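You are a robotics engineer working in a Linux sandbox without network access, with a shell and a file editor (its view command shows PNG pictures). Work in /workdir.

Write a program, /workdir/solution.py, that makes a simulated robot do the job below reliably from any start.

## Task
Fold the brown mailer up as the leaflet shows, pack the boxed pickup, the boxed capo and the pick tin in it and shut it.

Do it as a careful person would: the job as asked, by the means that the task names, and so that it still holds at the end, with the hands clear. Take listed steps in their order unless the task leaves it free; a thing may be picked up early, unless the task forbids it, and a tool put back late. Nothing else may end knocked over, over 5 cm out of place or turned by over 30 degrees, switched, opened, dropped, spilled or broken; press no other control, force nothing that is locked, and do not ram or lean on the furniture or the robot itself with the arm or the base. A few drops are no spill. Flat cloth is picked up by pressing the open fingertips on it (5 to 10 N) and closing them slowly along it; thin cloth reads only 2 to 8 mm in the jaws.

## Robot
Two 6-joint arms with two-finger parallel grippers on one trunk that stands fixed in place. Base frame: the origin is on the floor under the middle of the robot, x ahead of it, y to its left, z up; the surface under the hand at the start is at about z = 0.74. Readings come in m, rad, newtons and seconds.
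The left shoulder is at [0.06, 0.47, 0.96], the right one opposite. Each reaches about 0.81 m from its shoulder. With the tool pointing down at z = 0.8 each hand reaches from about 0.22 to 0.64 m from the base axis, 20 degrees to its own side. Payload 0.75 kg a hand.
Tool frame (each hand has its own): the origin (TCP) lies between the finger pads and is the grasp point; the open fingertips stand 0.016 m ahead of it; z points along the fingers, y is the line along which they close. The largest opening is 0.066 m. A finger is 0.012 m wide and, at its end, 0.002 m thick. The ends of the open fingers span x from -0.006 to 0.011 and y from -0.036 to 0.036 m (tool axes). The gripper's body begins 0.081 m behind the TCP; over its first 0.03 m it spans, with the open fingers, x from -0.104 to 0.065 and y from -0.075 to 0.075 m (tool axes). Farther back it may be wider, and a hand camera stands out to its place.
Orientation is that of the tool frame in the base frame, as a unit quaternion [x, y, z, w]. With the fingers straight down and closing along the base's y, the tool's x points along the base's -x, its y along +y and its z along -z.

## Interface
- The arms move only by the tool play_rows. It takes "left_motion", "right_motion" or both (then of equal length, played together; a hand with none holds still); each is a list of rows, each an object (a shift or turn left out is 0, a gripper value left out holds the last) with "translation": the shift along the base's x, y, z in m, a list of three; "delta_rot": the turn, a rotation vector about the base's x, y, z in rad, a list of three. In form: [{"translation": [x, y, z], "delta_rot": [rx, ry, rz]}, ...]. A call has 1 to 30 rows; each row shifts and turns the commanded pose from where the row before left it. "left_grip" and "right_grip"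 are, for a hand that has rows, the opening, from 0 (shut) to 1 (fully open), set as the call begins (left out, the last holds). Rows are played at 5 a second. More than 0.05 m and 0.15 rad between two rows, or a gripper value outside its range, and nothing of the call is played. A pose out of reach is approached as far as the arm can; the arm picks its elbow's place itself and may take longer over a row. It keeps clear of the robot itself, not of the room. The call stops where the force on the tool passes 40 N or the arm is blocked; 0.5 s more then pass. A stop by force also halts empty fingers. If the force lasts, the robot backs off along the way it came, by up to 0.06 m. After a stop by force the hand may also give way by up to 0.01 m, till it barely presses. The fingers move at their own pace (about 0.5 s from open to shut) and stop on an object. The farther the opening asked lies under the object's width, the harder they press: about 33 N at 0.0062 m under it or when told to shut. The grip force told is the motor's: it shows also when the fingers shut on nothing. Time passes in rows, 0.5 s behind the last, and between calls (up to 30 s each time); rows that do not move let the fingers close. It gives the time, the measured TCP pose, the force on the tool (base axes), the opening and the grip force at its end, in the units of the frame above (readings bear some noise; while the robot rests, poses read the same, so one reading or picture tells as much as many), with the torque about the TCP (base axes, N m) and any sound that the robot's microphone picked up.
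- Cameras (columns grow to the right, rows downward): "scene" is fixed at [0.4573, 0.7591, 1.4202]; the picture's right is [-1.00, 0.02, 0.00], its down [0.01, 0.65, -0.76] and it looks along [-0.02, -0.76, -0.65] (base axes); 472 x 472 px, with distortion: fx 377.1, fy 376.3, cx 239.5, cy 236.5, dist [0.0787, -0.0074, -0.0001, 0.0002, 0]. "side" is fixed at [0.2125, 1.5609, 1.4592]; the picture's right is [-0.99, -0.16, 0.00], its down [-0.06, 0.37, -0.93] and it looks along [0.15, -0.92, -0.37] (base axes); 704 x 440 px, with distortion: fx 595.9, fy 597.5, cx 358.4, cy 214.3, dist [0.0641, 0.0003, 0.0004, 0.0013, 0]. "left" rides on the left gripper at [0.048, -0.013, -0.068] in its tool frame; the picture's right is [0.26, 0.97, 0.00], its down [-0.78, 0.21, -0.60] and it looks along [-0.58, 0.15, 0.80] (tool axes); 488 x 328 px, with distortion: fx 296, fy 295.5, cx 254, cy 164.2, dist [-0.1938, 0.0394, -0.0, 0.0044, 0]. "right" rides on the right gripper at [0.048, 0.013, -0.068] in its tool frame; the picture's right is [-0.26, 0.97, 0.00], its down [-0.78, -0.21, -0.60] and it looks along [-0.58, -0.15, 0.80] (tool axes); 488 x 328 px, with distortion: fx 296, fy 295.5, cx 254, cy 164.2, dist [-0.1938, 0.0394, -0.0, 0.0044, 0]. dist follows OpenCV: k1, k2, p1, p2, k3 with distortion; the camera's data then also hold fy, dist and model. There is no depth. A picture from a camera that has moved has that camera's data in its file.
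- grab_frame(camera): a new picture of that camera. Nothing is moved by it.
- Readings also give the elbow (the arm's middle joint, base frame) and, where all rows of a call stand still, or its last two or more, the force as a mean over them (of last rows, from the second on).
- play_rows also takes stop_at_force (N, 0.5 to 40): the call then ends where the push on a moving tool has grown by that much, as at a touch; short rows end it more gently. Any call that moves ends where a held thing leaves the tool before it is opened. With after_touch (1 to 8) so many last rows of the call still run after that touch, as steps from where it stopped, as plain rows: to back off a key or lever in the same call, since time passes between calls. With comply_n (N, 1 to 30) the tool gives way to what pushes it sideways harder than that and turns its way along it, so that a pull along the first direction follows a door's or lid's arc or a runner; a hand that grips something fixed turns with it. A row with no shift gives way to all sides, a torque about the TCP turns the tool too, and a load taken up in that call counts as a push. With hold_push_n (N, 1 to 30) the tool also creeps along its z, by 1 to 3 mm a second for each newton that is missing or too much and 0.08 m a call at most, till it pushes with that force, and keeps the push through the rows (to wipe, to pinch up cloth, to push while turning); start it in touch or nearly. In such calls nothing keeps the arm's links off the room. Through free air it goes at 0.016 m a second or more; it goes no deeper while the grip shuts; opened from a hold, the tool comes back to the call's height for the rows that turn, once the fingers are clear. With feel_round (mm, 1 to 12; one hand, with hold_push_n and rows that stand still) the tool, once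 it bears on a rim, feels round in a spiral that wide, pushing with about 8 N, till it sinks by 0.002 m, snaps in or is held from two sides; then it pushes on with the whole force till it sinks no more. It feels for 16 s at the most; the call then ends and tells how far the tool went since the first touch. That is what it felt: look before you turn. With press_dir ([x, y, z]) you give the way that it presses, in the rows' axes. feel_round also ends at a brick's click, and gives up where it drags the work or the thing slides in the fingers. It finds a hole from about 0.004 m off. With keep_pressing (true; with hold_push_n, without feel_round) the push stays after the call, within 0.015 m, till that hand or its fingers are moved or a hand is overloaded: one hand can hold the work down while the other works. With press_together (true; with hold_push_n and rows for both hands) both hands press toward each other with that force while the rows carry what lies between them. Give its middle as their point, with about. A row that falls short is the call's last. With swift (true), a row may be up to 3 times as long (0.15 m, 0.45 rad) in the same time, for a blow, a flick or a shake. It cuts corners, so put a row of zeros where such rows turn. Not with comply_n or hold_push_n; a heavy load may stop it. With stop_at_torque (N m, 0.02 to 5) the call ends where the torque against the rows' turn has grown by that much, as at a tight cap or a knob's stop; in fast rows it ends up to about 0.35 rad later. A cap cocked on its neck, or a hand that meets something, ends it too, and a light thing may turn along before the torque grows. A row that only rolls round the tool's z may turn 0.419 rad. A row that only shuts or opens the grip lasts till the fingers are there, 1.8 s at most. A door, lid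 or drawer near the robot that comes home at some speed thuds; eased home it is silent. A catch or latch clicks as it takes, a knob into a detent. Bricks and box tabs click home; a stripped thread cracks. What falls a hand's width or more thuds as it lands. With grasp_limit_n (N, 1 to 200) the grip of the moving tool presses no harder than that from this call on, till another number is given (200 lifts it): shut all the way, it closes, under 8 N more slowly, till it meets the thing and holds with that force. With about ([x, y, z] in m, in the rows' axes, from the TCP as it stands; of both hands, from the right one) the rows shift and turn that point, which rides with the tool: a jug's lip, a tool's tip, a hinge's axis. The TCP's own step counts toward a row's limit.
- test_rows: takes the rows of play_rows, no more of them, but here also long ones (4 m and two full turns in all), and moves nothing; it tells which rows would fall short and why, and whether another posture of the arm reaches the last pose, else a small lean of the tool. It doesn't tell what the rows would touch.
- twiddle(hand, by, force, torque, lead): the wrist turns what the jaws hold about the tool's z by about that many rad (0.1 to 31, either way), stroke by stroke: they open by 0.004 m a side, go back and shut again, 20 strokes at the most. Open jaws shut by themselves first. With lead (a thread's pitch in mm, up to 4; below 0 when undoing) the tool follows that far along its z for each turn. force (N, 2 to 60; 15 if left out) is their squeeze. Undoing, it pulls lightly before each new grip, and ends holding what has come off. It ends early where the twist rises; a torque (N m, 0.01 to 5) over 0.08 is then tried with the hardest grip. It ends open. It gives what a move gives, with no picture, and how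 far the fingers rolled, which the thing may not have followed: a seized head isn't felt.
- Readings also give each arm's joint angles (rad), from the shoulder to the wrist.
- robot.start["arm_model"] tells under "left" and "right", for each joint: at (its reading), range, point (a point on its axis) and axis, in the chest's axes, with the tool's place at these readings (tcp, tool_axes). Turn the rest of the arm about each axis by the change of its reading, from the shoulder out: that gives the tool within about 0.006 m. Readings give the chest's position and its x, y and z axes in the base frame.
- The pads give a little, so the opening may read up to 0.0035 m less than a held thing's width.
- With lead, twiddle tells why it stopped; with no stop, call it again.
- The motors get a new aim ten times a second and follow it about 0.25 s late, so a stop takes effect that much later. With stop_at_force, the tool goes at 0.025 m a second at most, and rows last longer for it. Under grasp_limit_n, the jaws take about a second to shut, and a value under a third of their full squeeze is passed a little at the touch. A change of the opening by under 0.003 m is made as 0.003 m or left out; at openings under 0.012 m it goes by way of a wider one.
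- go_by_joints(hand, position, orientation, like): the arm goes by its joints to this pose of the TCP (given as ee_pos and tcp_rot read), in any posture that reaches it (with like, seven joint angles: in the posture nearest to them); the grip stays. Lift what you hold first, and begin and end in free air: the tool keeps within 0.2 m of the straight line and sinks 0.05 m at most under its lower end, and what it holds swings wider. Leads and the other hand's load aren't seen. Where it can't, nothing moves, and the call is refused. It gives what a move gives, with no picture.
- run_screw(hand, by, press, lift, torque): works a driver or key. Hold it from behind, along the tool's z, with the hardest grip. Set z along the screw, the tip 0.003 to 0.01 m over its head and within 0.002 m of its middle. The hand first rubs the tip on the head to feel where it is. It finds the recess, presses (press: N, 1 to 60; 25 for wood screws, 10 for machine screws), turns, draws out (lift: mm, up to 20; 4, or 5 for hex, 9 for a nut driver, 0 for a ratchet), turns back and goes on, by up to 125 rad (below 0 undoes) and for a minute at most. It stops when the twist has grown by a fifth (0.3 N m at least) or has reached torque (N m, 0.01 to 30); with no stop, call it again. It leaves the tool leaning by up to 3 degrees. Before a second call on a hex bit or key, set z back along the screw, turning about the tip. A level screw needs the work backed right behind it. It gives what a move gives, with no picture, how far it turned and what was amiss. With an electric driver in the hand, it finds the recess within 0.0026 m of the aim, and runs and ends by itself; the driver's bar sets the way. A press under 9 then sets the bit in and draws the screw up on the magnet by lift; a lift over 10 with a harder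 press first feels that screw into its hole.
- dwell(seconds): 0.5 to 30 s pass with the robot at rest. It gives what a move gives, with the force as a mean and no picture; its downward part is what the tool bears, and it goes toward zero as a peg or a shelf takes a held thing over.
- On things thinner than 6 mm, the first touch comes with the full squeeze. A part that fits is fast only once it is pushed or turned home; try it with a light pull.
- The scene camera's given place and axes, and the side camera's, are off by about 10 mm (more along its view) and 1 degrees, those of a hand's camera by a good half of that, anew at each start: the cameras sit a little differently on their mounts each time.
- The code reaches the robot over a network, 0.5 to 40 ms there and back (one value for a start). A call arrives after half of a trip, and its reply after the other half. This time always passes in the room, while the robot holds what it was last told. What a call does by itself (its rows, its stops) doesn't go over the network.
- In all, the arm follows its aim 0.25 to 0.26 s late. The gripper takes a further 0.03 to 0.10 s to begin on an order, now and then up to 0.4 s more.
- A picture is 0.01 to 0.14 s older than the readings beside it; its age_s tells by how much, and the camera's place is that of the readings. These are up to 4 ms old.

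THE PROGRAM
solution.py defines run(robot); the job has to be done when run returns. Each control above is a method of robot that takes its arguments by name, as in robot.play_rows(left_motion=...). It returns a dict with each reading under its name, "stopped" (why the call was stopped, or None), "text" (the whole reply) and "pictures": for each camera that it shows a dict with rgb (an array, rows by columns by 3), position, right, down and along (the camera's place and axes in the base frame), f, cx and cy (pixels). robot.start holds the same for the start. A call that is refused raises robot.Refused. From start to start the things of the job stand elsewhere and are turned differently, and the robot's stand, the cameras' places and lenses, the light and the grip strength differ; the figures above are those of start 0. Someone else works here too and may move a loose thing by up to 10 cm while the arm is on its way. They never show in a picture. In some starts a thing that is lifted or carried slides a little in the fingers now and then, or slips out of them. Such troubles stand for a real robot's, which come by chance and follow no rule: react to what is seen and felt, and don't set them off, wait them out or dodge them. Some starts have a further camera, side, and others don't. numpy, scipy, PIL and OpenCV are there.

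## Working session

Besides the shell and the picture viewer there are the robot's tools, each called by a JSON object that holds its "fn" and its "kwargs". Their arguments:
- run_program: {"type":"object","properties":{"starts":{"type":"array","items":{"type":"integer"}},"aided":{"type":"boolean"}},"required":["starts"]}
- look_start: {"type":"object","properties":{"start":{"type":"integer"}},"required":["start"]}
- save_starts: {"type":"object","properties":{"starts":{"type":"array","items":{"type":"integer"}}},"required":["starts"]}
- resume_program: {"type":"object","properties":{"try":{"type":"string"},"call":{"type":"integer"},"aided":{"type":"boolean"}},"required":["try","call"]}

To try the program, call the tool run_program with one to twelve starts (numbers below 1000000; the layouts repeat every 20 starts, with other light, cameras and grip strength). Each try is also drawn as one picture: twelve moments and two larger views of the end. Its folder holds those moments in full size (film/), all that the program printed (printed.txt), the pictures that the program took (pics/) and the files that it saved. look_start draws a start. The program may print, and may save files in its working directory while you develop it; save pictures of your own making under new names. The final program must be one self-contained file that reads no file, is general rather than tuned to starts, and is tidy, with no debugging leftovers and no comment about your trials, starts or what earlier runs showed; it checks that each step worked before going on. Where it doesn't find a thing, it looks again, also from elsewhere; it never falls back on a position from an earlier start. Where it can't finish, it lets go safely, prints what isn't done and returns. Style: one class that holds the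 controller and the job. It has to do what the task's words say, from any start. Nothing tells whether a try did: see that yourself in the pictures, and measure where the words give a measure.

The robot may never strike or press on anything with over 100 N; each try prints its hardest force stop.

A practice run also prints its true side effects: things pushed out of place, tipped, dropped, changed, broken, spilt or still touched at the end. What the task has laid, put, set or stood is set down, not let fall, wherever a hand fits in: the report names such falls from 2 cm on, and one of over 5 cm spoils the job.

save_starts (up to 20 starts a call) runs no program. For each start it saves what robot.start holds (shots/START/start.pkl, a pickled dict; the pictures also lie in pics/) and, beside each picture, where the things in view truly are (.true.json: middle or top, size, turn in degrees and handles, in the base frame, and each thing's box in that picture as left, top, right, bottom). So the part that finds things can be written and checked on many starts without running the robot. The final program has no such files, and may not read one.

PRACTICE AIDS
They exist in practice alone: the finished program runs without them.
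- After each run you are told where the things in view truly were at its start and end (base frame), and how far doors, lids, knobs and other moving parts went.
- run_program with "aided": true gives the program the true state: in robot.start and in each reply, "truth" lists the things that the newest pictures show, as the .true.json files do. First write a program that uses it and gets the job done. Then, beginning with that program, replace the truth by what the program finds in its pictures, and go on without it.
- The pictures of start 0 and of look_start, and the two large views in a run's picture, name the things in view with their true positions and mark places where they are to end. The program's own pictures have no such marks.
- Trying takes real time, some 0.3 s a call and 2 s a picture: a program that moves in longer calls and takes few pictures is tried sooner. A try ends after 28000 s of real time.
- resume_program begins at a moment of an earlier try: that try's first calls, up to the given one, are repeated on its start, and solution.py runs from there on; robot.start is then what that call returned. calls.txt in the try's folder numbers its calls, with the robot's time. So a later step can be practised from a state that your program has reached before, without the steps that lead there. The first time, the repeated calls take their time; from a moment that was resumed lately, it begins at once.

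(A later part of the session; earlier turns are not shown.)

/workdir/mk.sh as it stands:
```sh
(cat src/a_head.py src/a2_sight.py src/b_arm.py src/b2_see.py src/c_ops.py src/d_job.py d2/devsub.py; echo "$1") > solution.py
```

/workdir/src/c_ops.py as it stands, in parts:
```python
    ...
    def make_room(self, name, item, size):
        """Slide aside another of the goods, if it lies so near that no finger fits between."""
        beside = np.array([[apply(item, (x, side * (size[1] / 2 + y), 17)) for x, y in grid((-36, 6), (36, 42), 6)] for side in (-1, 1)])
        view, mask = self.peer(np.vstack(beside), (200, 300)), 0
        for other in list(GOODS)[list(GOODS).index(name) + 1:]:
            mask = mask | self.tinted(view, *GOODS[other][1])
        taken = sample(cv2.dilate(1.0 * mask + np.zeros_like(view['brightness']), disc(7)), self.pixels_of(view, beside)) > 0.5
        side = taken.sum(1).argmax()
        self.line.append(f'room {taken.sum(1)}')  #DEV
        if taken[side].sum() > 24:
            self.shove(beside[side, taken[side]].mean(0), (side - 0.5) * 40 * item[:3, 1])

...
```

```bash
cd /workdir; sed -i 's/if taken\[side\].sum() > 24:/if taken[side].sum() > 45:/' src/c_ops.py; cat src/d_job.py; cat d2/devsub.py
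```

```text
    # ---- the job

    def lies_at(self, spot, within=(10, 10, 3.5)):
        return (abs(spot_of(self.box) - spot) < within).all()

    def expect(self, hand, panel, least):
        """Look whether a panel stands at the angle that it should have reached."""
        self.unsure.add(panel)
        self.look(hand)
        if self.folds[panel] < least:
            raise Trouble(f'the {panel} panel stands at {self.folds[panel]:.0f} degrees')

    def hold_ear(self, grip):
        """Take the mailer by its left back ear; if it has tipped back, set its floor down."""
        if 'left' not in self.pinching:
            self.pinch('left', self.on_panel('left back ear', grip))
            if self.folds['floor'] > 3:
                self.turn('left', 'left back ear', 'floor', 0)

    def bring(self, hand, spot):
        """Carry the mailer to a spot with the hand that pinches it, and look with the other."""
        for _ in range(3):
            if not self.lies_at(spot, (5, 5, 2)):
                self.park(OTHER[hand])
                self.carry(hand, spot)
            self.look(OTHER[hand])
            if self.lies_at(spot, (7, 7, 2.5)):
                return
        if not self.lies_at(spot, (14, 14, 5)):
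            raise Trouble('the mailer does not come along')

    def bring_by_ear(self, grip, spot):
        if not self.lies_at(spot):
            self.hold_ear(grip)
            self.bring('left', spot)

    def bring_by_wall(self, spot):
        if 'right' not in self.pinching:
            self.hold_wall('right')
        self.bring('right', spot)

    def lay_out(self, spot, within):
        """Bring the blank to where both hands reach its flaps."""
        for _ in range(6):
            if self.lies_at(spot, within):
                return
            if self.folds['left back ear'] > 60:
                self.hold_ear(LOW_EAR_GRIP)
                self.bring('left', spot)
                self.let_go('left', 30)
            else:
                self.drag(spot)
            self.park('right')
            self.look('left')
        if not self.lies_at(spot, (18, 18, 6)):
            raise Trouble('the blank does not slide')

    def survey(self):
        self.calibrate(4)
        self.lay_out(FLAT_SPOT, (11, 11, 4))
        self.park('right')
        self.calibrate(7)

    def fold_up(self, hand, panel, holder, *how):
        """Fold a flap up from the table, while the other hand holds the blank down."""
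        self.lay_out(HOOK_SPOT if 'top' in panel else FLAT_SPOT, (15, 15, 5))
        self.park(hand)
        self.hold(OTHER[hand], self.box @ holder, 8 if panel == 'right top' else 13)
        self.look(hand)
        if np.linalg.norm((self.box @ holder - self.goal[OTHER[hand]])[:2, 3]) > 14:
            raise Trouble('the blank has moved')
        self.fold_flat(hand, panel, *how)
        self.expect(hand, panel, 78)
        self.let_go(OTHER[hand])

    def left_back_ear(self):
        self.fold_up('left', 'left back ear', hand_pose((75, 92, CARD), 0, 30, 0), (0, 92), 58.5, 90, 153, 24, 15)

    def right_back_ear(self):
        self.fold_up('right', 'right back ear', hand_pose((-45, 92, CARD), 270, 18, 240), (0, 92), 58.5, -90, 155, 33, 15)

    def left_hook(self):
        self.fold_up('left', 'left top', hand_pose((60, 0, CARD), 0, 30, 0), (0, 0), 74, 90, 170, 20, 5)

    def right_hook(self):
        self.fold_up('right', 'right top', hand_pose((-40, 0, CARD), 270, 20, 150), (0, 0), 74, -90, 170, 25, 5)

    def front_wall(self):
        """Lift the blank by its ear for a finger to go under the front wall; then hold the floor down and fold."""
        finger, first = self.finger_at('front', (40, 0), -90), np.clip(self.folds['front'], 0, 45)
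        self.park('right')
        self.hold_ear(LOW_EAR_GRIP)
        if spot_of(self.box)[2] < TURNING_SPOT[2] - 10:
            self.carry('left', INLAND_SPOT)
            self.pitch(7, -131)
            self.carry('left', TURNING_SPOT)
            self.carry('left', FRONT_SPOT)
            self.pitch(-7, -131)
            self.peek('turned', 'left')  #DEV
        self.bring('left', FRONT_SPOT)
        self.pitch(-6.5, 210)
        under = finger(first + 6, 55, 45, OPEN)
        self.travel('right', under @ shift(0, 0, -45), grip=OPEN)
        self.move('right', under, step=5)
        self.peek('under', 'right')  #DEV
        self.pitch(3.5, 210)
        self.let_go('left', 30)
        self.hold('left', self.box @ hand_pose((40, 28, CARD + 3), 180, 40, 100), 15)
        self.peek('held', 'right')  #DEV
        self.unsure.add('front')
        self.box = self.box @ shift(0, 3, 0)
        self.move('right', finger(first + 18, 69.1, 42) @ shift(0, 0, 17), grip=36, least=4)
        self.push_over('right', finger, 69.1, 162, 42, 42, 15, first + 20)
        self.folds.update({'front': 80, 'left front ear': -12, 'right front ear': -12})
        self.expect('right', 'front', 68)
        self.let_go('left')

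    def raise_back(self, top):
        """Fold the half raised back wall further by its pinched ear; bearing down on it keeps the mailer in place."""
        self.move('left', push=-10 * UP, least=2)
        self.turn('left', 'left back ear', 'back', top, step=4)
        self.peek('back up', 'left')  #DEV

    def back_wall(self):
        """Crease the back wall. At first the right fingertips stand before the front wall, or the mailer would slide along."""
        self.park('right')
        self.hold_ear(MIDDLE_EAR_GRIP)
        self.bring('left', BACK_SPOT)
        stop = self.box @ hand_pose((-65, -67, 7), -90, 42, -50)
        self.travel('right', stop @ shift(0, 0, -35), grip=0)
        self.move('right', stop, step=8)
        self.move('left', push=-3 * UP)
        self.turn('left', 'left back ear', 'back', 56, step=4)
        self.peek('half', 'left', 'right')  #DEV
        self.let_go('right', back=80)
        self.park('right')
        self.raise_back(86)
        self.expect('right', 'back', 70)
        self.move('left', push=(0, 0, 0), least=2)
        self.turn('left', 'left back ear', 'back', 46)

    def right_front_ear(self):
        self.park('right')
        self.hold_ear(MIDDLE_EAR_GRIP)
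        self.bring('left', RIGHT_EAR_SPOT)
        self.swing('right', 'right front ear', grip_at(139, -106, 80, 1), 152, 8, {'front': 84})

    def crease_outer(self, hand, slant):
        if self.folds[hand + ' outer'] < 22:
            self.raise_outer(hand, slant)
            self.expect(hand, hand + ' outer', 22)

    def right_side(self):
        """Roll the right wall over both ears. The lid leans back a little at first, or its wing would bar the inner wall."""
        self.bring_by_ear(MIDDLE_EAR_GRIP, RIGHT_WALL_SPOT)
        if 'left' in self.pinching:
            self.let_go('left', 30)
            self.unsure |= {'floor', 'back'}
            self.look('right')
        self.hold_ear(HIGH_EAR_GRIP)
        self.raise_back(86)
        self.expect('right', 'back', 74)
        self.turn('left', 'left back ear', 'back', 85)
        self.crease_outer('right', 45)
        self.raise_back(91)
        self.roll('right', 35)
        self.folds['back'] = 90
        self.unsure.discard('back')
        self.let_go('left', 30, 80)

    def left_front_ear(self):
        self.bring_by_wall(LEFT_EAR_SPOT)
        self.swing('left', 'left front ear', grip_at(-139, -106, 98, 1), 152, 8, {'front': 86})

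    def left_side(self):
        self.bring_by_wall(LEFT_WALL_SPOT)
        self.crease_outer('left', 35)
        self.roll('left', 27)
        self.folds.update({panel: 90 for panel in PANELS if 'front' in panel or 'back' in panel})
        for hand in HANDS:
            self.let_go(hand, 30, 70)
        self.park('left')
        self.look('right')

    def pack(self, name):
        if not self.lies_at(PACK_SPOT):
            self.bring_by_wall(PACK_SPOT)
            self.let_go('right', 30, 70)
        self.park('left')
        item, size = self.find_good(name)
        if (abs(spot_of(inverse(self.box) @ item)[:2]) < (85, 35)).all():
            return
        self.pick(name, item, size)
        self.place(name, size)
        if not self.lies_packed(name):
            raise Trouble(f'the {name} is not in its place')

    def tuck_flap(self):
        self.look('right')
        if not self.lies_at(SHUT_SPOT):
            self.bring_by_wall(SHUT_SPOT)
            self.let_go('right', 30, 60)
        self.steady('right')
        self.swing('left', 'tuck', TUCK_GRIP, 112, 5, rest=58)

    def steady(self, hand):
        """Hold the mailer by its front wall, and look with the other hand."""
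        if hand not in self.pinching:
            self.park(OTHER[hand])
            self.hold_front(hand, *{'left': (-5, 18), 'right': (25, 28)}[hand])
            self.move(hand, push=-5 * UP, least=2)
            self.look(OTHER[hand], steady=True)

    def wing(self, hand):
        self.steady(OTHER[hand])
        self.fold_wing(hand)
        self.let_go(OTHER[hand], 30, 32)

    def lid(self):
        self.park('right')
        self.look('left', steady=True)
        if 20 < self.folds['lid'] < 66:
            self.folds['tuck'] = 56
            self.reopen('left')
            self.look('left')
        if self.folds['lid'] < 66:
            self.tuck_in('left')
        else:
            self.travel('left', self.over_lid(self.lid_points(65, 90)[1], 12, 1, OPEN), height=150, grip=OPEN)
        home = self.press_lid('left')
        self.see_lid('left')
        if not home or self.folds['lid'] < 75:
            raise Trouble('the lid does not stay down')

    def steps(self):
        return {
            'finding the blank': self.survey,
            'folding the left back ear': self.left_back_ear,
            'folding the right back ear': self.right_back_ear,
            'creasing the left side wall': self.left_hook,
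            'creasing the right side wall': self.right_hook,
            'folding the front wall': self.front_wall,
            'creasing the back wall': self.back_wall,
            'folding the right front ear': self.right_front_ear,
            'rolling the right side wall': self.right_side,
            'folding the left front ear': self.left_front_ear,
            'rolling the left side wall': self.left_side,
            **{f'packing the {name}': functools.partial(self.pack, name) for name in GOODS},
            'folding the tuck flap': self.tuck_flap,
            'folding the left wing': functools.partial(self.wing, 'left'),
            'folding the right wing': functools.partial(self.wing, 'right'),
            'shutting the lid': self.lid}

    def clear_hands(self):
        """Put back what the right hand carries, let go of the mailer and take both hands out of the way."""
        self.wait(1.5)
        if self.picked and abs(self.width('right') - self.picked[1]) < 6:
            self.travel('right', shift(40 * UP) @ self.picked[0], height=115)
            self.set_down(self.picked[0])
        self.picked = None
        for hand in sorted(HANDS, key=lambda hand: hand in self.pinching or self.push[hand].any()):
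            if self.goal[hand][2, 3] < TABLE + 260:
                self.let_go(hand, min(self.width(hand) + 24, OPEN), 60)
            self.park(hand)
        if self.folds['right inner'] < 45 and ('back' in self.unsure or self.folds['back'] > 4):
            self.unsure |= {'floor', 'back'}

    def succeeds(self, what, step):
        """Do a step; after a failure, see how things lie and try it again."""
        for attempt in range(TRIES):
            try:
                if attempt:
                    self.clear_hands()
                    if step != self.survey:
                        self.look('left')
                step()
                return True
            except (Trouble, self.robot.Refused) as trouble:
                print(f'Trouble in {what}: {trouble}.')
                self.troubled(trouble)  #DEV
        return False

    def run(self):
        for hand in HANDS:
            self.go_home(hand)
        left = self.steps()
        for what, step in self.steps().items():
            if not self.succeeds(what, step):
                break
            del left[what]
        self.succeeds('taking the hands away', self.clear_hands)
        print('Not done: ' + ', '.join(left) + '.' if left else 'The mailer is folded, packed and shut.')


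def run(robot):
    MailerPacker(robot).run()


import time, glob, pickle, sys, traceback
np.set_printoptions(precision=1, suppress=True, linewidth=200)
SHORT = {'front wall': 'front', 'back wall': 'back', 'lid': 'lid', 'tuck flap': 'tuck'}
for _s in HANDS:
    SHORT.update({f'{_s} {a}': f'{_s} {b}' for a, b in (('front ear', 'front ear'), ('back ear', 'back ear'), ('lid wing', 'wing'),
                  ('outer wall', 'outer'), ('wall top', 'top'), ('inner wall', 'inner'))})
def brief(n): return ''.join(w[0] for w in n.split()).upper() if ' ' in n else n[0].upper()
class Dev(MailerPacker):
    def begin(s):
        s.log = []; s.n = 0; s.truth = {}; s.now = {}; s.line = []; s.take(s.robot.start)
    def take(s, r):
        for t in r.get('truth') or []:
            s.truth[t['name']] = t
            if 'now' in t and t['name'][13:] in SHORT: s.now[SHORT[t['name'][13:]]] = t['now']
    def call(s, control, **k):
        r = super().call(control, **k); s.n += 1; s.take(r)
        e = {a: b for a, b in r.items() if a not in ('pictures', 'text')}
        e.update(control=control, goal=dict(s.goal), box=s.box, folds=dict(s.folds), n=s.n, errors=dict(s.errors), sent=dict(s.sent), where=[f.name for f in traceback.extract_stack()[:-1] if 'solution' in f.filename][1:])
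        if control == 'grab_frame': e['pic'] = (k['camera'], dict(r['pictures'][k['camera']], rgb=cv2.imencode('.png', r['pictures'][k['camera']]['rgb'])[1]))
        for w in ('click', 'thud', 'crack'):
            if w in r.get('text', ''): print('SOUND', s.n, [l for l in r['text'].split('\n') if w in l][0][-90:])
        s.log.append(e); return r
    gauge = np.eye(4)
    def true_box(s, g=1):
        m = s.truth.get('brown mailer')
        if not m: return s.box
        return (s.gauge if g else np.eye(4)) @ on_table(m['centre'][0] * 1000, m['centre'][1] * 1000, m['yaw'])
    def trace(s, hand):
        p = apply(inverse(s.box), s.tip(hand)[:3, 3]); s.line.append(f'{p[2]:.1f}/{s.width(hand):.0f}')
    def peek(s, tag, *cams):
        if s.line: print('   ', ' '.join(s.line[i] for i in range(len(s.line)) if i % 3 == 0 or i == len(s.line) - 1)); s.line = []
        old = getattr(s, 'old', {})
        for c in cams:
            s.call('grab_frame', camera=c); s.log[-1]['tag'] = tag
        m = s.truth.get('brown mailer', {'tilt': 0}); d = spot_of(inverse(s.box) @ s.true_box())
        t = ' '.join(f'{brief(k)}={v:.0f}' for k, v in s.now.items() if abs(v - old.get(k, 0)) > 1.5)
        s.old = dict(s.now)
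        h = ''.join(f" w{s.width(c):.1f} e{(s.box[:3,:3].T @ (s.tip(c) - s.goal[c])[:3, 3]).round()}" for c in cams if c in HANDS)
        print(f"{s.n} {tag}: box{d.round()}{' tilt%d' % m['tilt'] if m['tilt'] else ''} {t}{h}")
    def locate(s, tag='at', *cams):
        s.peek(tag, *(cams or ['scene'])); s.box = s.true_box(); s.folds.update(s.now)
    def true_spot(s): return spot_of(s.true_box()) if 'brown mailer' in s.truth else np.zeros(3)
    def noted(s, views, found, unsure=()):
        v = views[-1]; st = found[0] if found else s.belief()
        s.log[-1].setdefault('noted', []).append(dict(belief=s.belief(), state={k: x for k, x in st.items() if isinstance(k, str)}, shake=st.get(v['key']), ok=bool(found), n=len(views), unsure=unsure, arm=v['arm'].astype(np.float32), now=dict(s.now), true=s.true_spot()))
        if not found: print(s.n, 'LOST', v['hand'], len(views), s.true_spot() - st['spot']); return
        a = s.agreement([v], st); d = found[1]
        print(f"{s.n} look {v['hand'][0]}{len(views)} {len(a)}:{a.mean():.2f} e{st['spot'] - s.true_spot()} d{d['spot'].max():.1f}", ' '.join(f"{brief(p)}={st[p][0]:.0f}({s.now.get(p, 0):.0f})~{d[p][0]:.0f}" for p in PANELS if p in d and (p in unsure or abs(st[p][0] - s.now.get(p, 0)) > 6)))
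    def noted_good(s, view, name, found):
        t = s.truth.get(name); s.log[-1]['good'] = name, found
        if t and found:
            off, pose, size = min(found, key=lambda one: one[0]); e = spot_of(inverse(s.gauge) @ pose) - (t['centre'][0] * 1000, t['centre'][1] * 1000, t['yaw']); e[2] = (e[2] + 90) % 180 - 90
            print(s.n, 'good', name, len(found), f'off {off:.1f} z {pose[2, 3]:.0f}', size, 'e', e)
        elif t: print(s.n, 'no fit', name, 'in box', spot_of(inverse(s.true_box(0)) @ on_table(t['centre'][0] * 1000, t['centre'][1] * 1000, t['yaw'])), t['centre'][2], t['tilt'])
    def calibrated(s, views, fingers, state, doubt, shakes):
        k = np.r_[[57.3] * 6, 1, 1, 1, [57.3] * 3]
        s.gauge = on_table(*state['spot']) @ inverse(s.true_box(0))
        print('CAL', state['spot'] - spot_of(s.true_box(0)), 'shakes', np.round(shakes).astype(int), 'agree', min(s.agreement([v], state).mean() for v in views).round(2), [f'{len(a)}:{a.mean():.2f}' for v in fingers for a in [s.agreement([v], state)]])
        for v in fingers: print('   ', v['hand'], state[v['hand']] * k)
    def look(s, hand, steady=False):
        unsure = set(s.unsure)
        try: super().look(hand, steady); lost = False
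        except Trouble as e:
            if not (HELP and s.truth and 'seen' in str(e)): raise
            lost = True; s.unsure.clear()
        if not s.truth: return
        now = dict(s.now)
        for h in HANDS:
            if s.folds[h + ' inner'] < 45: now[h + ' top'] = now.get(h + ' top', 0) + now.get(h + ' inner', 0); now[h + ' inner'] = 0
        now['floor'] = s.truth['brown mailer']['tilt'] if now.get('back', 0) > 20 else 0
        bad = {p: round(now[p]) for p in now if abs(now[p] - s.folds[p]) > (12 if p in unsure else 22) and not (p == 'floor' and now[p] < 12)}
        if lost or bad or (now['floor'] < 3 and not s.lies_at(s.true_spot(), (8, 8, 3))):
            for p in (print, say): p('WRONG', s.n, lost, bad, {p: round(s.folds[p]) for p in bad}, (spot_of(s.box) - s.true_spot()).round())
            if HELP: s.box = s.true_box(); s.folds.update(bad)
    def find_good(s, name, last=None):
        try: found = super().find_good(name, last)
        except Trouble:
            if not (HELP and s.truth): raise
            found = None
        t = s.truth.get(name)
        if t:
            true = s.gauge @ shift(BOARD * UP) @ on_table(t['centre'][0] * 1000, t['centre'][1] * 1000, t['yaw'])
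            if not found or np.linalg.norm((found[0] - true)[:2, 3]) > 10:
                for p in (print, say): p('WRONG', s.n, name, found and spot_of(found[0]) - spot_of(true))
                if HELP: found = true, GOODS[name][0]
        return found
    def fault(s, kind):
        m = [t for t in s.start0.get('truth') or [] if t['name'] == 'brown mailer']
        key = m and tuple(round(c * 1000) for c in m[0]['centre'][:2])
        if key and kind in INJECT.get(key, ()) and kind not in s.__dict__.setdefault('injected', set()):
            s.injected.add(kind); print('INJECT', kind, s.n); return True
    def press_lid(s, hand):
        if s.fault('tuck'): s.move(hand, shift(12 * UP) @ s.goal[hand], step=4); s.move(hand, grip=OPEN, least=4)
        return super().press_lid(hand)
    def latch(s, hand, pose):
        if s.fault(hand + ' roll'): s.move(hand, pose, grip=16, least=3); raise Trouble('injected')
        return super().latch(hand, pose)
    def troubled(s, e):
        for p in (print, say): p('TROUBLE', s.n, e, [f.name for f in traceback.extract_tb(e.__traceback__)][1:5])
        s.peek('trouble', 'scene', 'left', 'right')
    def check(s, name):
        s.wait(.5)
        pickle.dump({k: v for k, v in s.__dict__.items() if k not in ('robot', 'log')}, open(f'ck_{name}.pkl', 'wb'))
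        print('CHECK', name, s.n, f"t={s.reading['clock']:.0f}", spot_of(s.box).round(), ' '.join(f'{brief(k)}={v:.0f}' for k, v in s.now.items() if abs(v) > 1.5))
def run(robot):
    global print, say
    out = open('out.txt', 'w'); say = print; print = functools.partial(say, file=out, flush=True)
    d = Dev.__new__(Dev); todo = None; ck = RESUME and pickle.load(open(glob.glob(f'/workdir/runs/{RESUME[0]}*/ck_{RESUME[1]}.pkl')[0], 'rb'))
    if ck:
        d.__dict__.update(dict(unsure=set(), picked=None, adrift=set())); d.__dict__.update(ck); d.robot = robot; d.log = []; robot.start = dict(robot.start, pictures=d.start0['pictures'])
    else:
        d.__init__(robot); d.begin(); d.start0 = robot.start
        for h in HANDS: d.go_home(h)
    done = ''
    try:
        for i, (what, step) in enumerate(d.steps().items()):
            if (ck and i <= RESUME[1]) or i > UNTIL: continue
            if not d.succeeds(what, step): break
            d.check(i); done = what
        if UNTIL > 16: d.clear_hands(); d.peek('end', 'scene')
    finally:
        say('last done:', done, f'cpu {time.process_time():.0f}')
        pickle.dump(dict(log=d.log, mount=d.mount, start=d.start0), open('log.pkl', 'wb'))
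INJECT = {}; HELP = False; RESUME = None; UNTIL = 99
```

```bash
cd /workdir; cat src/c_ops.py
```

```text
    # ---- holding and moving the mailer

    def touch_down(self, hand, pose, within=13):
        """Lower the hand past a pose until something holds it up; gives the pose where that is."""
        for depth in np.arange(-1, within, 1.3):
            before = self.tip(hand)[2, 3]
            self.move(hand, shift(-depth * UP) @ pose, step=3)
            above = self.tip(hand)[2, 3] - self.goal[hand][2, 3]
            if above > 1.5 and before - self.tip(hand)[2, 3] < 0.6:
                return shift(above * UP) @ self.goal[hand]
        raise Trouble(f'the {hand} hand touched nothing')

    def hold(self, hand, pose, force):
        """Press on the card with the shut fingertips."""
        self.travel(hand, shift(14 * UP) @ pose, grip=0)
        self.move(hand, self.touch_down(hand, shift(UP) @ pose, 20), push=-force * UP, least=3)

    def let_go(self, hand, grip=None, back=50):
        lift = 0 if hand in self.pinching else 8
        self.pinching.discard(hand)
        self.move(hand, shift(lift * UP) @ self.goal[hand], push=(0, 0, 0), grip=grip, least=2)
        way = [self.goal[hand] @ shift(0, 0, -far) for far in np.linspace(0, back, 5)[1:]]
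        self.move(hand, *(pose for pose in way if self.slack(hand, pose[None]) > BEYOND_REACH), step=20)

    def on_panel(self, panel, grip, folds=None):
        """The pose of a hand that has this grip on a panel, with some folds changed."""
        return self.box @ panel_poses({**self.folds, **(folds or {})})[panel] @ grip

    def pinch(self, hand, pose, wide=46, back=40):
        self.travel(hand, pose @ shift(0, 0, -back), grip=wide)
        self.move(hand, pose, step=10)
        self.move(hand, grip=0, least=4)
        self.peek('pinch', hand)  #DEV
        if self.width(hand) < 0.8:
            raise Trouble(f'the {hand} hand missed the card')
        self.pinching.add(hand)

    def turn(self, hand, panel, fold, angle, step=7):
        """Change a fold with a hand that has pinched a panel."""
        grip = inverse(self.on_panel(panel, np.eye(4))) @ self.goal[hand]
        angles = np.linspace(self.folds[fold], angle, int(abs(angle - self.folds[fold]) / step) + 2)[1:]
        way = {angle: self.on_panel(panel, grip, {fold: angle}) for angle in angles}
        self.unsure.add(fold)
        try:
            self.move(hand, *way.values(), turn=7.5)
        finally:
            self.folds[fold] = min(way, key=lambda angle: np.linalg.norm(turn_between(way[angle], self.goal[hand])))

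    def slide(self, spot, pose_for):
        """Take the mailer to a spot with the hands that hold it; once it has walls, it keeps off the goods while it turns."""
        start, spot = spot_of(self.box), np.array(spot)
        count = int(max(abs(spot - start) / (12, 12, 3)) * (3 if self.packed else 1)) + 1
        bow = Y * abs(spot - start)[2] / 4 * bool(self.folds['back'])
        boxes = [on_table(*(start + part * (spot - start) + np.sin(np.pi * part) * bow)) for part in np.linspace(0, 1, count + 1)]
        try:
            self.move_hands({hand: [place(box) for box in boxes[1:]] for hand, place in pose_for.items()})
        finally:
            self.box = min(boxes, key=lambda box: sum(np.linalg.norm(place(box) - self.goal[hand]) for hand, place in pose_for.items()))

    def carry(self, hand, spot):
        grip = inverse(self.box) @ self.goal[hand]
        self.slide(spot, {hand: lambda box: box @ grip})

    def pitch(self, angle, about):
        """Tip the blank by its pinched ear, about a line across it."""
        self.move('left', self.box @ spin(X, angle, (0, about, 0)) @ inverse(self.box) @ self.goal['left'], step=4, least=2)

    def easy_pose(self, hand, point):
        """A pose at a point that leans toward the hand's shoulder as much as its reach needs."""
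        x, y, _ = self.shoulder[hand] - point
        bearing = np.degrees(np.arctan2(y, x))
        return hand_pose(point, bearing, np.clip((np.hypot(x, y) - 490) / 5, 0, 48), bearing)

    def drag(self, spot):
        """Move the flat blank with the fingertips of both hands, set wide apart; or with those of one, if only one reaches it."""
        ways = np.swapaxes(apply(on_table(*np.linspace(spot_of(self.box), spot, 3).T), DRAG_POINTS), 0, 1)
        reached = {hand: [way for way in ways if way[:, 0].min() > 238
                          and self.slack(hand, np.array([self.easy_pose(hand, point) for point in way])) > 0.06] for hand in HANDS}
        pairs = [dict(zip(HANDS, pair)) for pair in itertools.product(*reached.values()) if (pair[0] - pair[1])[:, 1].min() > 170]
        choices = pairs or [{hand: way} for hand in HANDS for way in reached[hand]]
        if not choices:
            raise Trouble('the blank is out of reach')
        middle, points = apply(self.box, (0, 50, 0)), {}
        chosen = min(choices, key=lambda choice: np.linalg.norm(np.mean([way[0] for way in choice.values()], 0) - middle)
                     + abs(np.ptp([way[0, 1] for way in choice.values()]) - 280))
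        for hand, way in chosen.items():
            self.hold(hand, self.easy_pose(hand, way[0]), 7)
            points[hand] = apply(inverse(self.box), self.goal[hand][:3, 3])
        for hand, way in chosen.items():
            self.move(hand, push=3 * (way[1] - way[0]) / max(np.linalg.norm(way[1] - way[0]), 6) - 7 * UP)
        self.slide(spot, {hand: lambda box, hand=hand: self.easy_pose(hand, apply(box, points[hand])) for hand in points})
        for hand in points:
            self.let_go(hand)

    # ---- folding a panel up from the table

    def close_lightly(self, hand, pose, width, force):
        """Make a small move while the jaws close with a light force, and wait until they are still."""
        before = self.width(hand)
        self.move(hand, pose, step=2, grip=width, squeeze=force)
        while before - self.width(hand) > 0.6:
            before = self.width(hand)
            self.wait(0.5)

    def lift_edge(self, hand, finger, length, enough, force):
        """Lead the fingertip up with the edge that it bears on, easing the squeeze lest the panel buckle; tells if it came along."""
        width, lift = self.width(hand), 0
        off = self.goal[hand] @ inverse(finger(3, length, EDGE_TILT, width))
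        for angle in np.arange(5.5, enough + 3, 2.5):
            pose = shift(lift * UP) @ off @ finger(angle, length, EDGE_TILT + max(0, angle - 20) / 3, width)
            self.close_lightly(hand, pose, width - 11, force * min(1, 26 / angle))
            lift = 0.6 * self.shortfall(hand)[2] + 0.4 * lift
            self.line.append(f'{angle:.0f}:{self.now.get(self.watch, 0):.0f}/{self.width(hand):.0f}/{self.reading[hand + "_gripper_force"]:.1f}')  #DEV
            closed = width - self.width(hand)
            slipped = closed > 8 and self.reading[hand + '_gripper_force'] < 0.7
            if slipped or cos_sin(angle)[0] - closed / 2 / length < cos_sin(enough)[0]:
                break
        self.move(hand, grip=OPEN, least=2)
        self.move(hand, finger(angle, length + 10, 15, OPEN), finger(10, length + 10, 15, OPEN), step=10)
        self.peek('caught', hand)  #DEV
        return not slipped

    def catch_edge(self, hand, finger, length, enough):
        """Bend a flat panel past its springy range by the friction of one fingertip, which the jaws keep on its edge."""
        for attempt, force in enumerate((3.5, 4, 3)):
            outside = finger(0, length + 5, EDGE_TILT, OPEN)
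            self.travel(hand, shift(9 * UP) @ outside, height=15 if attempt else 90, grip=OPEN)
            self.box = shift(UP * (self.touch_down(hand, outside) - outside)[2, 3]) @ self.box
            for rise in np.arange(-1.5, 4.5, 0.8):
                self.close_lightly(hand, shift(rise * UP) @ finger(0, length, EDGE_TILT, OPEN), 20, force)
            if self.lift_edge(hand, finger, length, enough, force):
                return
        raise Trouble('the edge did not come up')

    def finger_at(self, panel, along, camera):
        """A function that puts the outer finger at an angle and a radius from a flat panel's crease."""
        _, point, way, _ = PANELS[panel]
        frame = shift(*np.add(point, along), 0) @ spin(UP, np.degrees(np.arctan2(way[1], way[0])))
        self.watch = panel  #DEV

        def finger(angle, radius, tilt, width=36):
            place = spin(Y, -angle) @ shift(radius, 0, 0) @ spin(Y, angle + tilt)
            return self.box @ frame @ place @ shift(-width / 2, 0, 0) @ hand_pose((0, 0, 0), camera)

        return finger

    def push_over(self, hand, finger, length, top, tilt, lean, seconds, first, deep=21):
        """Push a panel up from its raised edge and over to a top angle, so that it comes to rest upright."""
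        angles = np.linspace(first, 90 - tilt, 10)
        depths = np.clip(0.6 * length * cos_sin(angles)[1] / cos_sin(tilt)[0], 7, np.interp(angles, (62, 82), (21, deep)))
        self.move(hand, *(finger(angle, length, tilt) @ shift(0, 0, depth) for angle, depth in zip(angles, depths)), step=2.5)
        self.peek('up', hand)  #DEV
        sweep = [finger(angle, length - deep, np.interp(angle, (90, 125), (tilt, lean))) for angle in np.linspace(95 - tilt, top - 4, 10)]
        self.move(hand, *sweep, step=7)
        self.peek('top', hand)  #DEV
        self.wait(seconds)
        self.move(hand, *sweep[::-1], shift(30 * UP) @ finger(65, length - 5, 24), step=12)
        self.peek('free', hand)  #DEV

    def fold_flat(self, hand, panel, along, length, camera, top, lean, seconds):
        """Fold up a flap. A side wall is pushed low down, or it might bend at the second of its twin creases."""
        tilt, deep, width = (8, 29, 54) if 'top' in panel else (24, 21, 36)
        finger = functools.partial(self.finger_at(panel, along, camera), width=width)
        first = np.clip(self.folds[panel] - 10, 0, 45)
        self.unsure.add(panel)
        if self.folds[panel] < 7:
            self.catch_edge(hand, self.finger_at(panel, along, camera), length, 40 if 'top' in panel else 29)
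            self.move(hand, finger(5, length + 20, tilt), grip=width, step=8)
        else:
            self.travel(hand, finger(first + 5, length + 20, tilt), grip=width)
        self.move(hand, finger(first + 1.5, length + 5, tilt), step=4)
        self.push_over(hand, finger, length, top, tilt, lean, seconds, first + 8, deep)
        self.folds[panel] = 96 if 'top' in panel else 91

    # ---- folding what stands

    def swing(self, hand, panel, grip, top, seconds, folds=None, rest=85):
        """Pinch a panel and fold it to a top angle, so that it comes to rest square."""
        self.pinch(hand, self.on_panel(panel, grip), wide=40)
        self.folds.update(folds or {})
        try:
            self.turn(hand, panel, panel, top)
        except Trouble:
            self.folds[panel] = SPRING_BACK * (self.folds[panel] - 11)
            self.unsure.discard(panel)
            raise
        self.peek('top', hand)  #DEV
        self.wait(seconds)
        if self.width(hand) < 0.8 or np.linalg.norm(self.shortfall(hand)) > 20:
            raise Trouble(f'the {panel} did not fold')
        self.turn(hand, panel, panel, rest)
        self.unsure.discard(panel)
        self.let_go(hand, 25)
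        self.peek('free', hand)  #DEV

    def raise_outer(self, hand, slant):
        """Crease an outer wall by drawing its hooked inner wall inward."""
        side, panels = SIDE[hand], (hand + ' outer', hand + ' top')
        grip = grip_at(216 * side, 8, 90 + 90 * side, side) @ spin(Y, -slant)

        def poses(start, end):
            return [self.on_panel(hand + ' inner', grip, dict(zip(panels, angles))) for angles in np.linspace(start, end, 10)]

        way = poses([self.folds[panel] for panel in panels], (74, 36))
        self.pinch(hand, way[0])
        self.unsure |= set(panels)
        self.move(hand, *way[1:], push=-1.5 * side * self.box[:3, 0])
        self.peek('raised', hand)  #DEV
        self.wait(5)
        self.move(hand, *poses((74, 36), (42, 70))[1:], push=(0, 0, 0))
        self.let_go(hand, 40)
        self.folds.update(zip(panels, (36, 80)))

    def straddle(self, hand, slant, angle, tilt, radius, width):
        """Open jaws over a side wall, of which the outer finger bears on the wall."""
        side = SIDE[hand]
        wall = self.box @ shift(0, 2.2 * slant - 64, 0) @ spin(UP, 90 - 90 * side) @ shift(103.2, 0, CARD / 2) @ spin(Y, -angle)
        touch = 69.2 if angle + tilt < 90 else radius
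        return (wall @ shift(touch, 0, -CARD / 2) @ spin(Y, angle + tilt) @ shift(-width / 2, 0, radius - touch)
                @ hand_pose((0, 0, 0), -90 * side) @ spin(Y, -slant))

    def roll(self, hand, slant):
        first = self.folds[hand + ' outer']
        entry = self.straddle(hand, slant, first - 6, 55, 58, OPEN)
        self.travel(hand, entry @ shift(0, 0, -45), grip=OPEN)
        self.move(hand, entry, step=8)
        self.unsure |= {hand + ' outer', hand + ' top'}
        self.peek('straddle', hand)  #DEV
        self.move(hand, *(self.straddle(hand, slant, angle, np.interp(angle, (55, 90), (55, 42)), 55, OPEN)
                          for angle in np.linspace(first, 90, 10)), step=6, push=-2 * SIDE[hand] * self.box[:3, 0])
        self.peek('upright', hand)  #DEV
        for tilt, radius, width in ((22, 55, OPEN), (10, 55, 56), (3, 46, 50), (3, 35, 46), (3, 27, 41), (3, 24, 32), (0, 24, 25)):
            self.move(hand, self.straddle(hand, slant, 90, tilt, radius, width), grip=width, step=4, turn=4)
        self.peek('rolled', hand)  #DEV
        self.latch(hand, self.straddle(hand, slant, 90, 0, self.tip(hand)[2, 3] - self.box[2, 3] - CARD / 2, 14))
        self.folds.update({hand + ' outer': 90, hand + ' top': 82, hand + ' inner': 98})
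        self.unsure -= {hand + ' outer', hand + ' top'}

    def latch(self, hand, pose):
        """Squeeze the inner wall home in pulses, for its tabs drag on the floor; between them the jaws slide lower."""
        self.clicks = 0
        for pulse in range(15):
            self.move(hand, pose, grip=0, least=3, push=(0, 0, 0))
            self.peek('shut', hand)  #DEV
            if self.width(hand) < 5:
                raise Trouble('the side wall is not in the jaws')
            if self.width(hand) < 9.5:
                if self.tabs_click(hand) or self.stays_rolled(hand):
                    self.move(hand, grip=0, least=3)
                    self.pinching.add(hand)
                    self.peek('latched', hand)  #DEV
                    return
                continue
            if self.width(hand) > 14:
                self.move(hand, spin(self.box[:3, 1], min(7 + pulse / 2, 11) * SIDE[hand], pose[:3, 3]) @ pose, turn=3)
                self.peek('rock', hand)  #DEV
            self.move(hand, grip=0, squeeze=5, least=3)
            self.move(hand, pose, turn=3)
            if pulse > 2 and self.width(hand) > 17 and pose[2, 3] > self.box[2, 3] + 25:
                self.move(hand, push=-11 * UP, least=3)
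                pose = shift((self.tip(hand) - pose)[2, 3] * UP) @ pose
                self.move(hand, pose, push=(0, 0, 0))
            self.peek('light', hand)  #DEV
        raise Trouble('the inner wall did not come home')

    def tabs_click(self, hand):
        """Bear down on a pinched side wall; tells whether its tabs have clicked into the floor."""
        pose = self.goal[hand]
        self.move(hand, grip=0, squeeze=5, least=4)
        self.move(hand, grip=0, squeeze=20, least=3)
        with contextlib.suppress(Trouble):
            for force in range(8, 27, 2):
                self.move(hand, push=-force * UP, least=3)
                self.peek(f'f{force}', hand)  #DEV
                if self.clicks and force > 14:
                    break
        self.move(hand, pose, push=(0, 0, 0), least=2)
        return self.clicks > 0

    def stays_rolled(self, hand):
        """Open the jaws and feel whether the inner wall has sprung away from the outer one."""
        self.move(hand, grip=26, least=4)
        self.close_lightly(hand, self.goal[hand], 0, 3)
        self.peek('felt', hand)  #DEV
        return self.width(hand) < 11

    def hold_wall(self, hand):
        self.pinch(hand, self.straddle(hand, 33, 90, 0, 42, 10), wide=44, back=55)

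    def hold_front(self, hand, x, slant):
        bearing = 90 - 90 * SIDE[hand]
        self.pinch(hand, self.box @ hand_pose((x * SIDE[hand], -60, 50), bearing, slant, bearing), wide=30, back=32)
        self.box = self.box @ shift(0, apply(inverse(self.box), self.tip(hand)[:3, 3])[1] + 61, 0)

    # ---- packing

    def goods_grip(self, item, width):
        """A slanted grip across a thing that lies at a pose, rolled only as far as the arm's reach makes necessary."""
        grips = {(camera, roll): item @ shift(0, 0, max(7, 3 + (width / 2 + 4) * abs(cos_sin(roll)[1]))) @ spin(X, roll)
                 @ hand_pose((0, 0, 0), camera, PACK_SLANT, camera + 180) for camera in (0, 180) for roll in range(-18, 19, 3)}
        slacks = {key: self.slack('right', np.array([grip, shift(35 * UP) @ grip])) for key, grip in grips.items()}
        best = max(grips, key=lambda key: min(slacks[key], 0.04) + slacks[key] / 1000 - abs(key[1]) / 5000 - (key[1] / 18) ** 6 / 8)
        return grips[best] if slacks[best] > BEYOND_REACH + 0.02 else None

    def shove(self, top, by):
        """Slide a thing with the right fingertips on its top."""
        self.hold('right', self.easy_pose('right', top), 5)
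        self.move('right', shift(by) @ self.goal['right'], step=5)
        self.let_go('right')

    def make_room(self, name, item, size):
        """Slide aside another of the goods, if it lies so near that no finger fits between."""
        beside = np.array([[apply(item, (x, side * (size[1] / 2 + y), 17)) for x, y in grid((-36, 6), (36, 42), 6)] for side in (-1, 1)])
        view, mask = self.peer(np.vstack(beside), (200, 300)), 0
        for other in list(GOODS)[list(GOODS).index(name) + 1:]:
            mask = mask | self.tinted(view, *GOODS[other][1])
        taken = sample(cv2.dilate(1.0 * mask + np.zeros_like(view['brightness']), disc(7)), self.pixels_of(view, beside)) > 0.5
        side = taken.sum(1).argmax()
        self.line.append(f'room {taken.sum(1)}')  #DEV
        if taken[side].sum() > 45:
            self.shove(beside[side, taken[side]].mean(0), (side - 0.5) * 40 * item[:3, 1])

    def pick(self, name, item, size):
        grip = self.goods_grip(item, size[1])
        if grip is None:
            self.shove(apply(item, size[2] * UP), 30 * unit((self.shoulder['right'] - item[:3, 3]) * (1, 1, 0)))
            raise Trouble(f'the {name} was out of reach')
        self.travel('right', shift(40 * UP) @ grip, grip=OPEN)
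        view = self.snap('right')
        if self.share_of(view, cv2.dilate(self.tinted(view, *GOODS[name][1]), np.ones((21, 21))),
                         apply(item, (BLOCK * size)[BLOCK[:, 2] > 0])) < 0.6:
            raise Trouble(f'the {name} is no longer there')
        rolled = abs(grip[2, 1]) > 0.15
        self.move('right', grip, step=8, grip=min(OPEN, size[1] + 12) if rolled else None)
        low = self.touch_down('right', shift(-3 * UP) @ grip, 20)
        if (low - grip)[2, 3] > 4:
            self.let_go('right')
            self.make_room(name, item, size)
            raise Trouble(f'something is in the way beside the {name}')
        if not rolled:
            self.move('right', shift(4.5 * UP) @ low)
        self.move('right', grip=0, squeeze=14, least=6)
        self.pinching.add('right')
        self.picked = low, size[1]
        self.move('right', shift(25 * UP) @ grip, step=8)
        self.peek('picked', 'right')  #DEV
        self.check_held(name, size)

    def check_held(self, name, size):
        if abs(self.width('right') - size[1]) > 6:
            raise Trouble(f'the {name} is not in the hand')

    def set_down(self, pose):
        """Lower what the right hand holds until it stands, and leave it there."""
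        self.move('right', shift(6 * UP) @ pose, step=10)
        self.move('right', self.touch_down('right', pose))
        self.pinching.discard('right')
        self.picked = None
        self.move('right', grip=min(self.width('right') + 8, OPEN), least=2)
        self.peek('placed', 'right')  #DEV
        self.move('right', shift(85 * UP) @ self.goal['right'], step=12)

    def place(self, name, size):
        x = GOODS[name][2]
        grip = shift(x, 5, CARD + 7) @ spin(Y, -x / 7) @ hand_pose((0, 0, 0), 90, PACK_SLANT, -90)
        self.travel('right', shift(85 * UP) @ self.box @ grip, height=115)
        self.check_held(name, size)
        self.look('left')
        self.park('left')
        if not self.lies_at(PACK_SPOT, (25, 25, 8)):
            raise Trouble('the mailer has moved')
        self.move('right', shift(85 * UP) @ self.box @ grip, step=10)
        self.check_held(name, size)
        self.peek('over', 'right')  #DEV
        self.set_down(self.box @ grip)
        self.packed = True

    # ---- shutting

    def wing_pusher(self, hand, angle, slant=28):
        """Open jaws beside the standing lid, of which the front finger bears on a wing."""
        side = SIDE[hand]
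        point = apply(panel_poses({**self.folds, hand + ' wing': angle})[hand + ' wing'], (140 * side, 192, -1))
        return self.box @ hand_pose(point + (0, OPEN / 2, 0), 90 - 90 * side, 90 - slant, 90 - 90 * side)

    def fold_wing(self, hand):
        """Push a wing round with one finger, then squeeze it toward the lid, so that it comes to rest just past square."""
        sweep = [self.wing_pusher(hand, angle) for angle in np.linspace(-25, 120, 14)]
        self.travel(hand, sweep[0], height=170, grip=OPEN)
        self.unsure.add(hand + ' wing')
        for pose in sweep[1:]:
            self.move(hand, pose, step=6, push=np.clip(self.push[hand] + 0.12 * self.shortfall(hand) * (1, 1, 0), -7, 7))
            self.line.append(f'{self.now.get(hand + " wing", 0):.0f}/{np.linalg.norm(self.push[hand]):.1f}/{np.linalg.norm(self.shortfall(hand)):.0f}')  #DEV
        self.peek('swept', hand)  #DEV
        blocked = np.linalg.norm(self.shortfall(hand)) > 15
        if not blocked:
            for width, deeper in ((44, 7), (26, 12), (14, 15)):
                self.move(hand, shift(-deeper * SIDE[hand] * self.box[:3, 0]) @ sweep[-1], grip=width, step=3, push=(0, 0, 0))
            self.peek('top', hand)  #DEV
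            self.wait(8)
        self.move(hand, *sweep[:7:-1], sweep[8] @ shift(0, 0, -45), grip=OPEN, step=8, push=(0, 0, 0))
        if blocked:
            raise Trouble(f'the {hand} wing did not fold')
        self.folds[hand + ' wing'] = 96
        self.unsure.discard(hand + ' wing')
        self.peek('free', hand)  #DEV

    def over_lid(self, point, tilt, finger, width):
        """Jaws across the lid's front crease, with the front (-1) or the rear (1) fingertip at a point."""
        return (self.box @ shift(point) @ spin(X, tilt) @ shift(0, -finger * width / 2, 0)
                @ hand_pose((0, 0, 0), 180, SHUT_SLANT, 180))

    def lid_points(self, lid, tuck):
        poses = panel_poses({**self.folds, 'lid': lid, 'tuck': tuck})
        return apply(poses['tuck'], (-15, 289, 0)), apply(poses['lid'], (-15, 211, 0))

    def tuck_in(self, hand):
        """Bow the lid by its tuck flap, and squeeze the flap in behind the front wall."""
        first, rest = max(self.folds['lid'], 0), self.folds['tuck']
        self.travel(hand, self.over_lid(self.lid_points(first, rest - 20)[0], 0, -1, 62), height=250, grip=62)
        self.unsure |= {'lid', 'tuck'}
        for lid, tuck, width in ((0, rest, 62), (5, 82, 62), (10, 99, 56), (18, 103, 46), (30, 108, 46), (42, 111, 46), (55, 112, 46), (68, 112, 46)):
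            lid = max(lid, first)
            tilt = max(0, lid + tuck / 2 - 90)
            self.move(hand, self.over_lid(self.lid_points(lid, tuck)[0], tilt, -1, width), grip=width, step=4, turn=4)
            self.folds.update(lid=lid, tuck=tuck)
            self.peek(f'{lid:.0f},{tuck:.0f},{width:.0f}', hand)  #DEV

    def press_lid(self, hand):
        """Press the lid home with the rear fingertip while the front one lets the flap go; tells whether it got there."""
        for lid, tilt, width in ((73, 24, 46), (78, 12, 56), (84, 7, OPEN), (91, 5, OPEN)):
            self.move(hand, self.over_lid(self.lid_points(lid, 90)[1], tilt, 1, width), grip=width, step=4, turn=4)
            self.peek(f'{lid}', hand)  #DEV
        self.move(hand, push=-8 * UP, least=4)
        self.peek('pressed', hand)  #DEV
        self.wait(15)
        gap = -self.shortfall(hand)[2]
        self.let_go(hand)
        self.peek('free', hand)  #DEV
        return gap < 7

    def reopen(self, hand):
        """Bend a half shut lid back by its flap, so that it stands upright again."""
        self.pinch(hand, self.on_panel('tuck', TUCK_GRIP), wide=40)
        self.turn(hand, 'tuck', 'lid', -35)
        self.peek('bent back', hand)  #DEV
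        self.wait(8)
        self.turn(hand, 'tuck', 'lid', 0)
        self.let_go(hand, 25)
        self.peek('reopened', hand)  #DEV
```

```bash
cd /workdir; sh mk.sh "INJECT={(307,240):['tuck'],(318,37):['tuck'],(291,181):['right roll'],(364,233):['left roll']}"; python -c "import ast;ast.parse(open('solution.py').read())"
```

```text
(no output)
```

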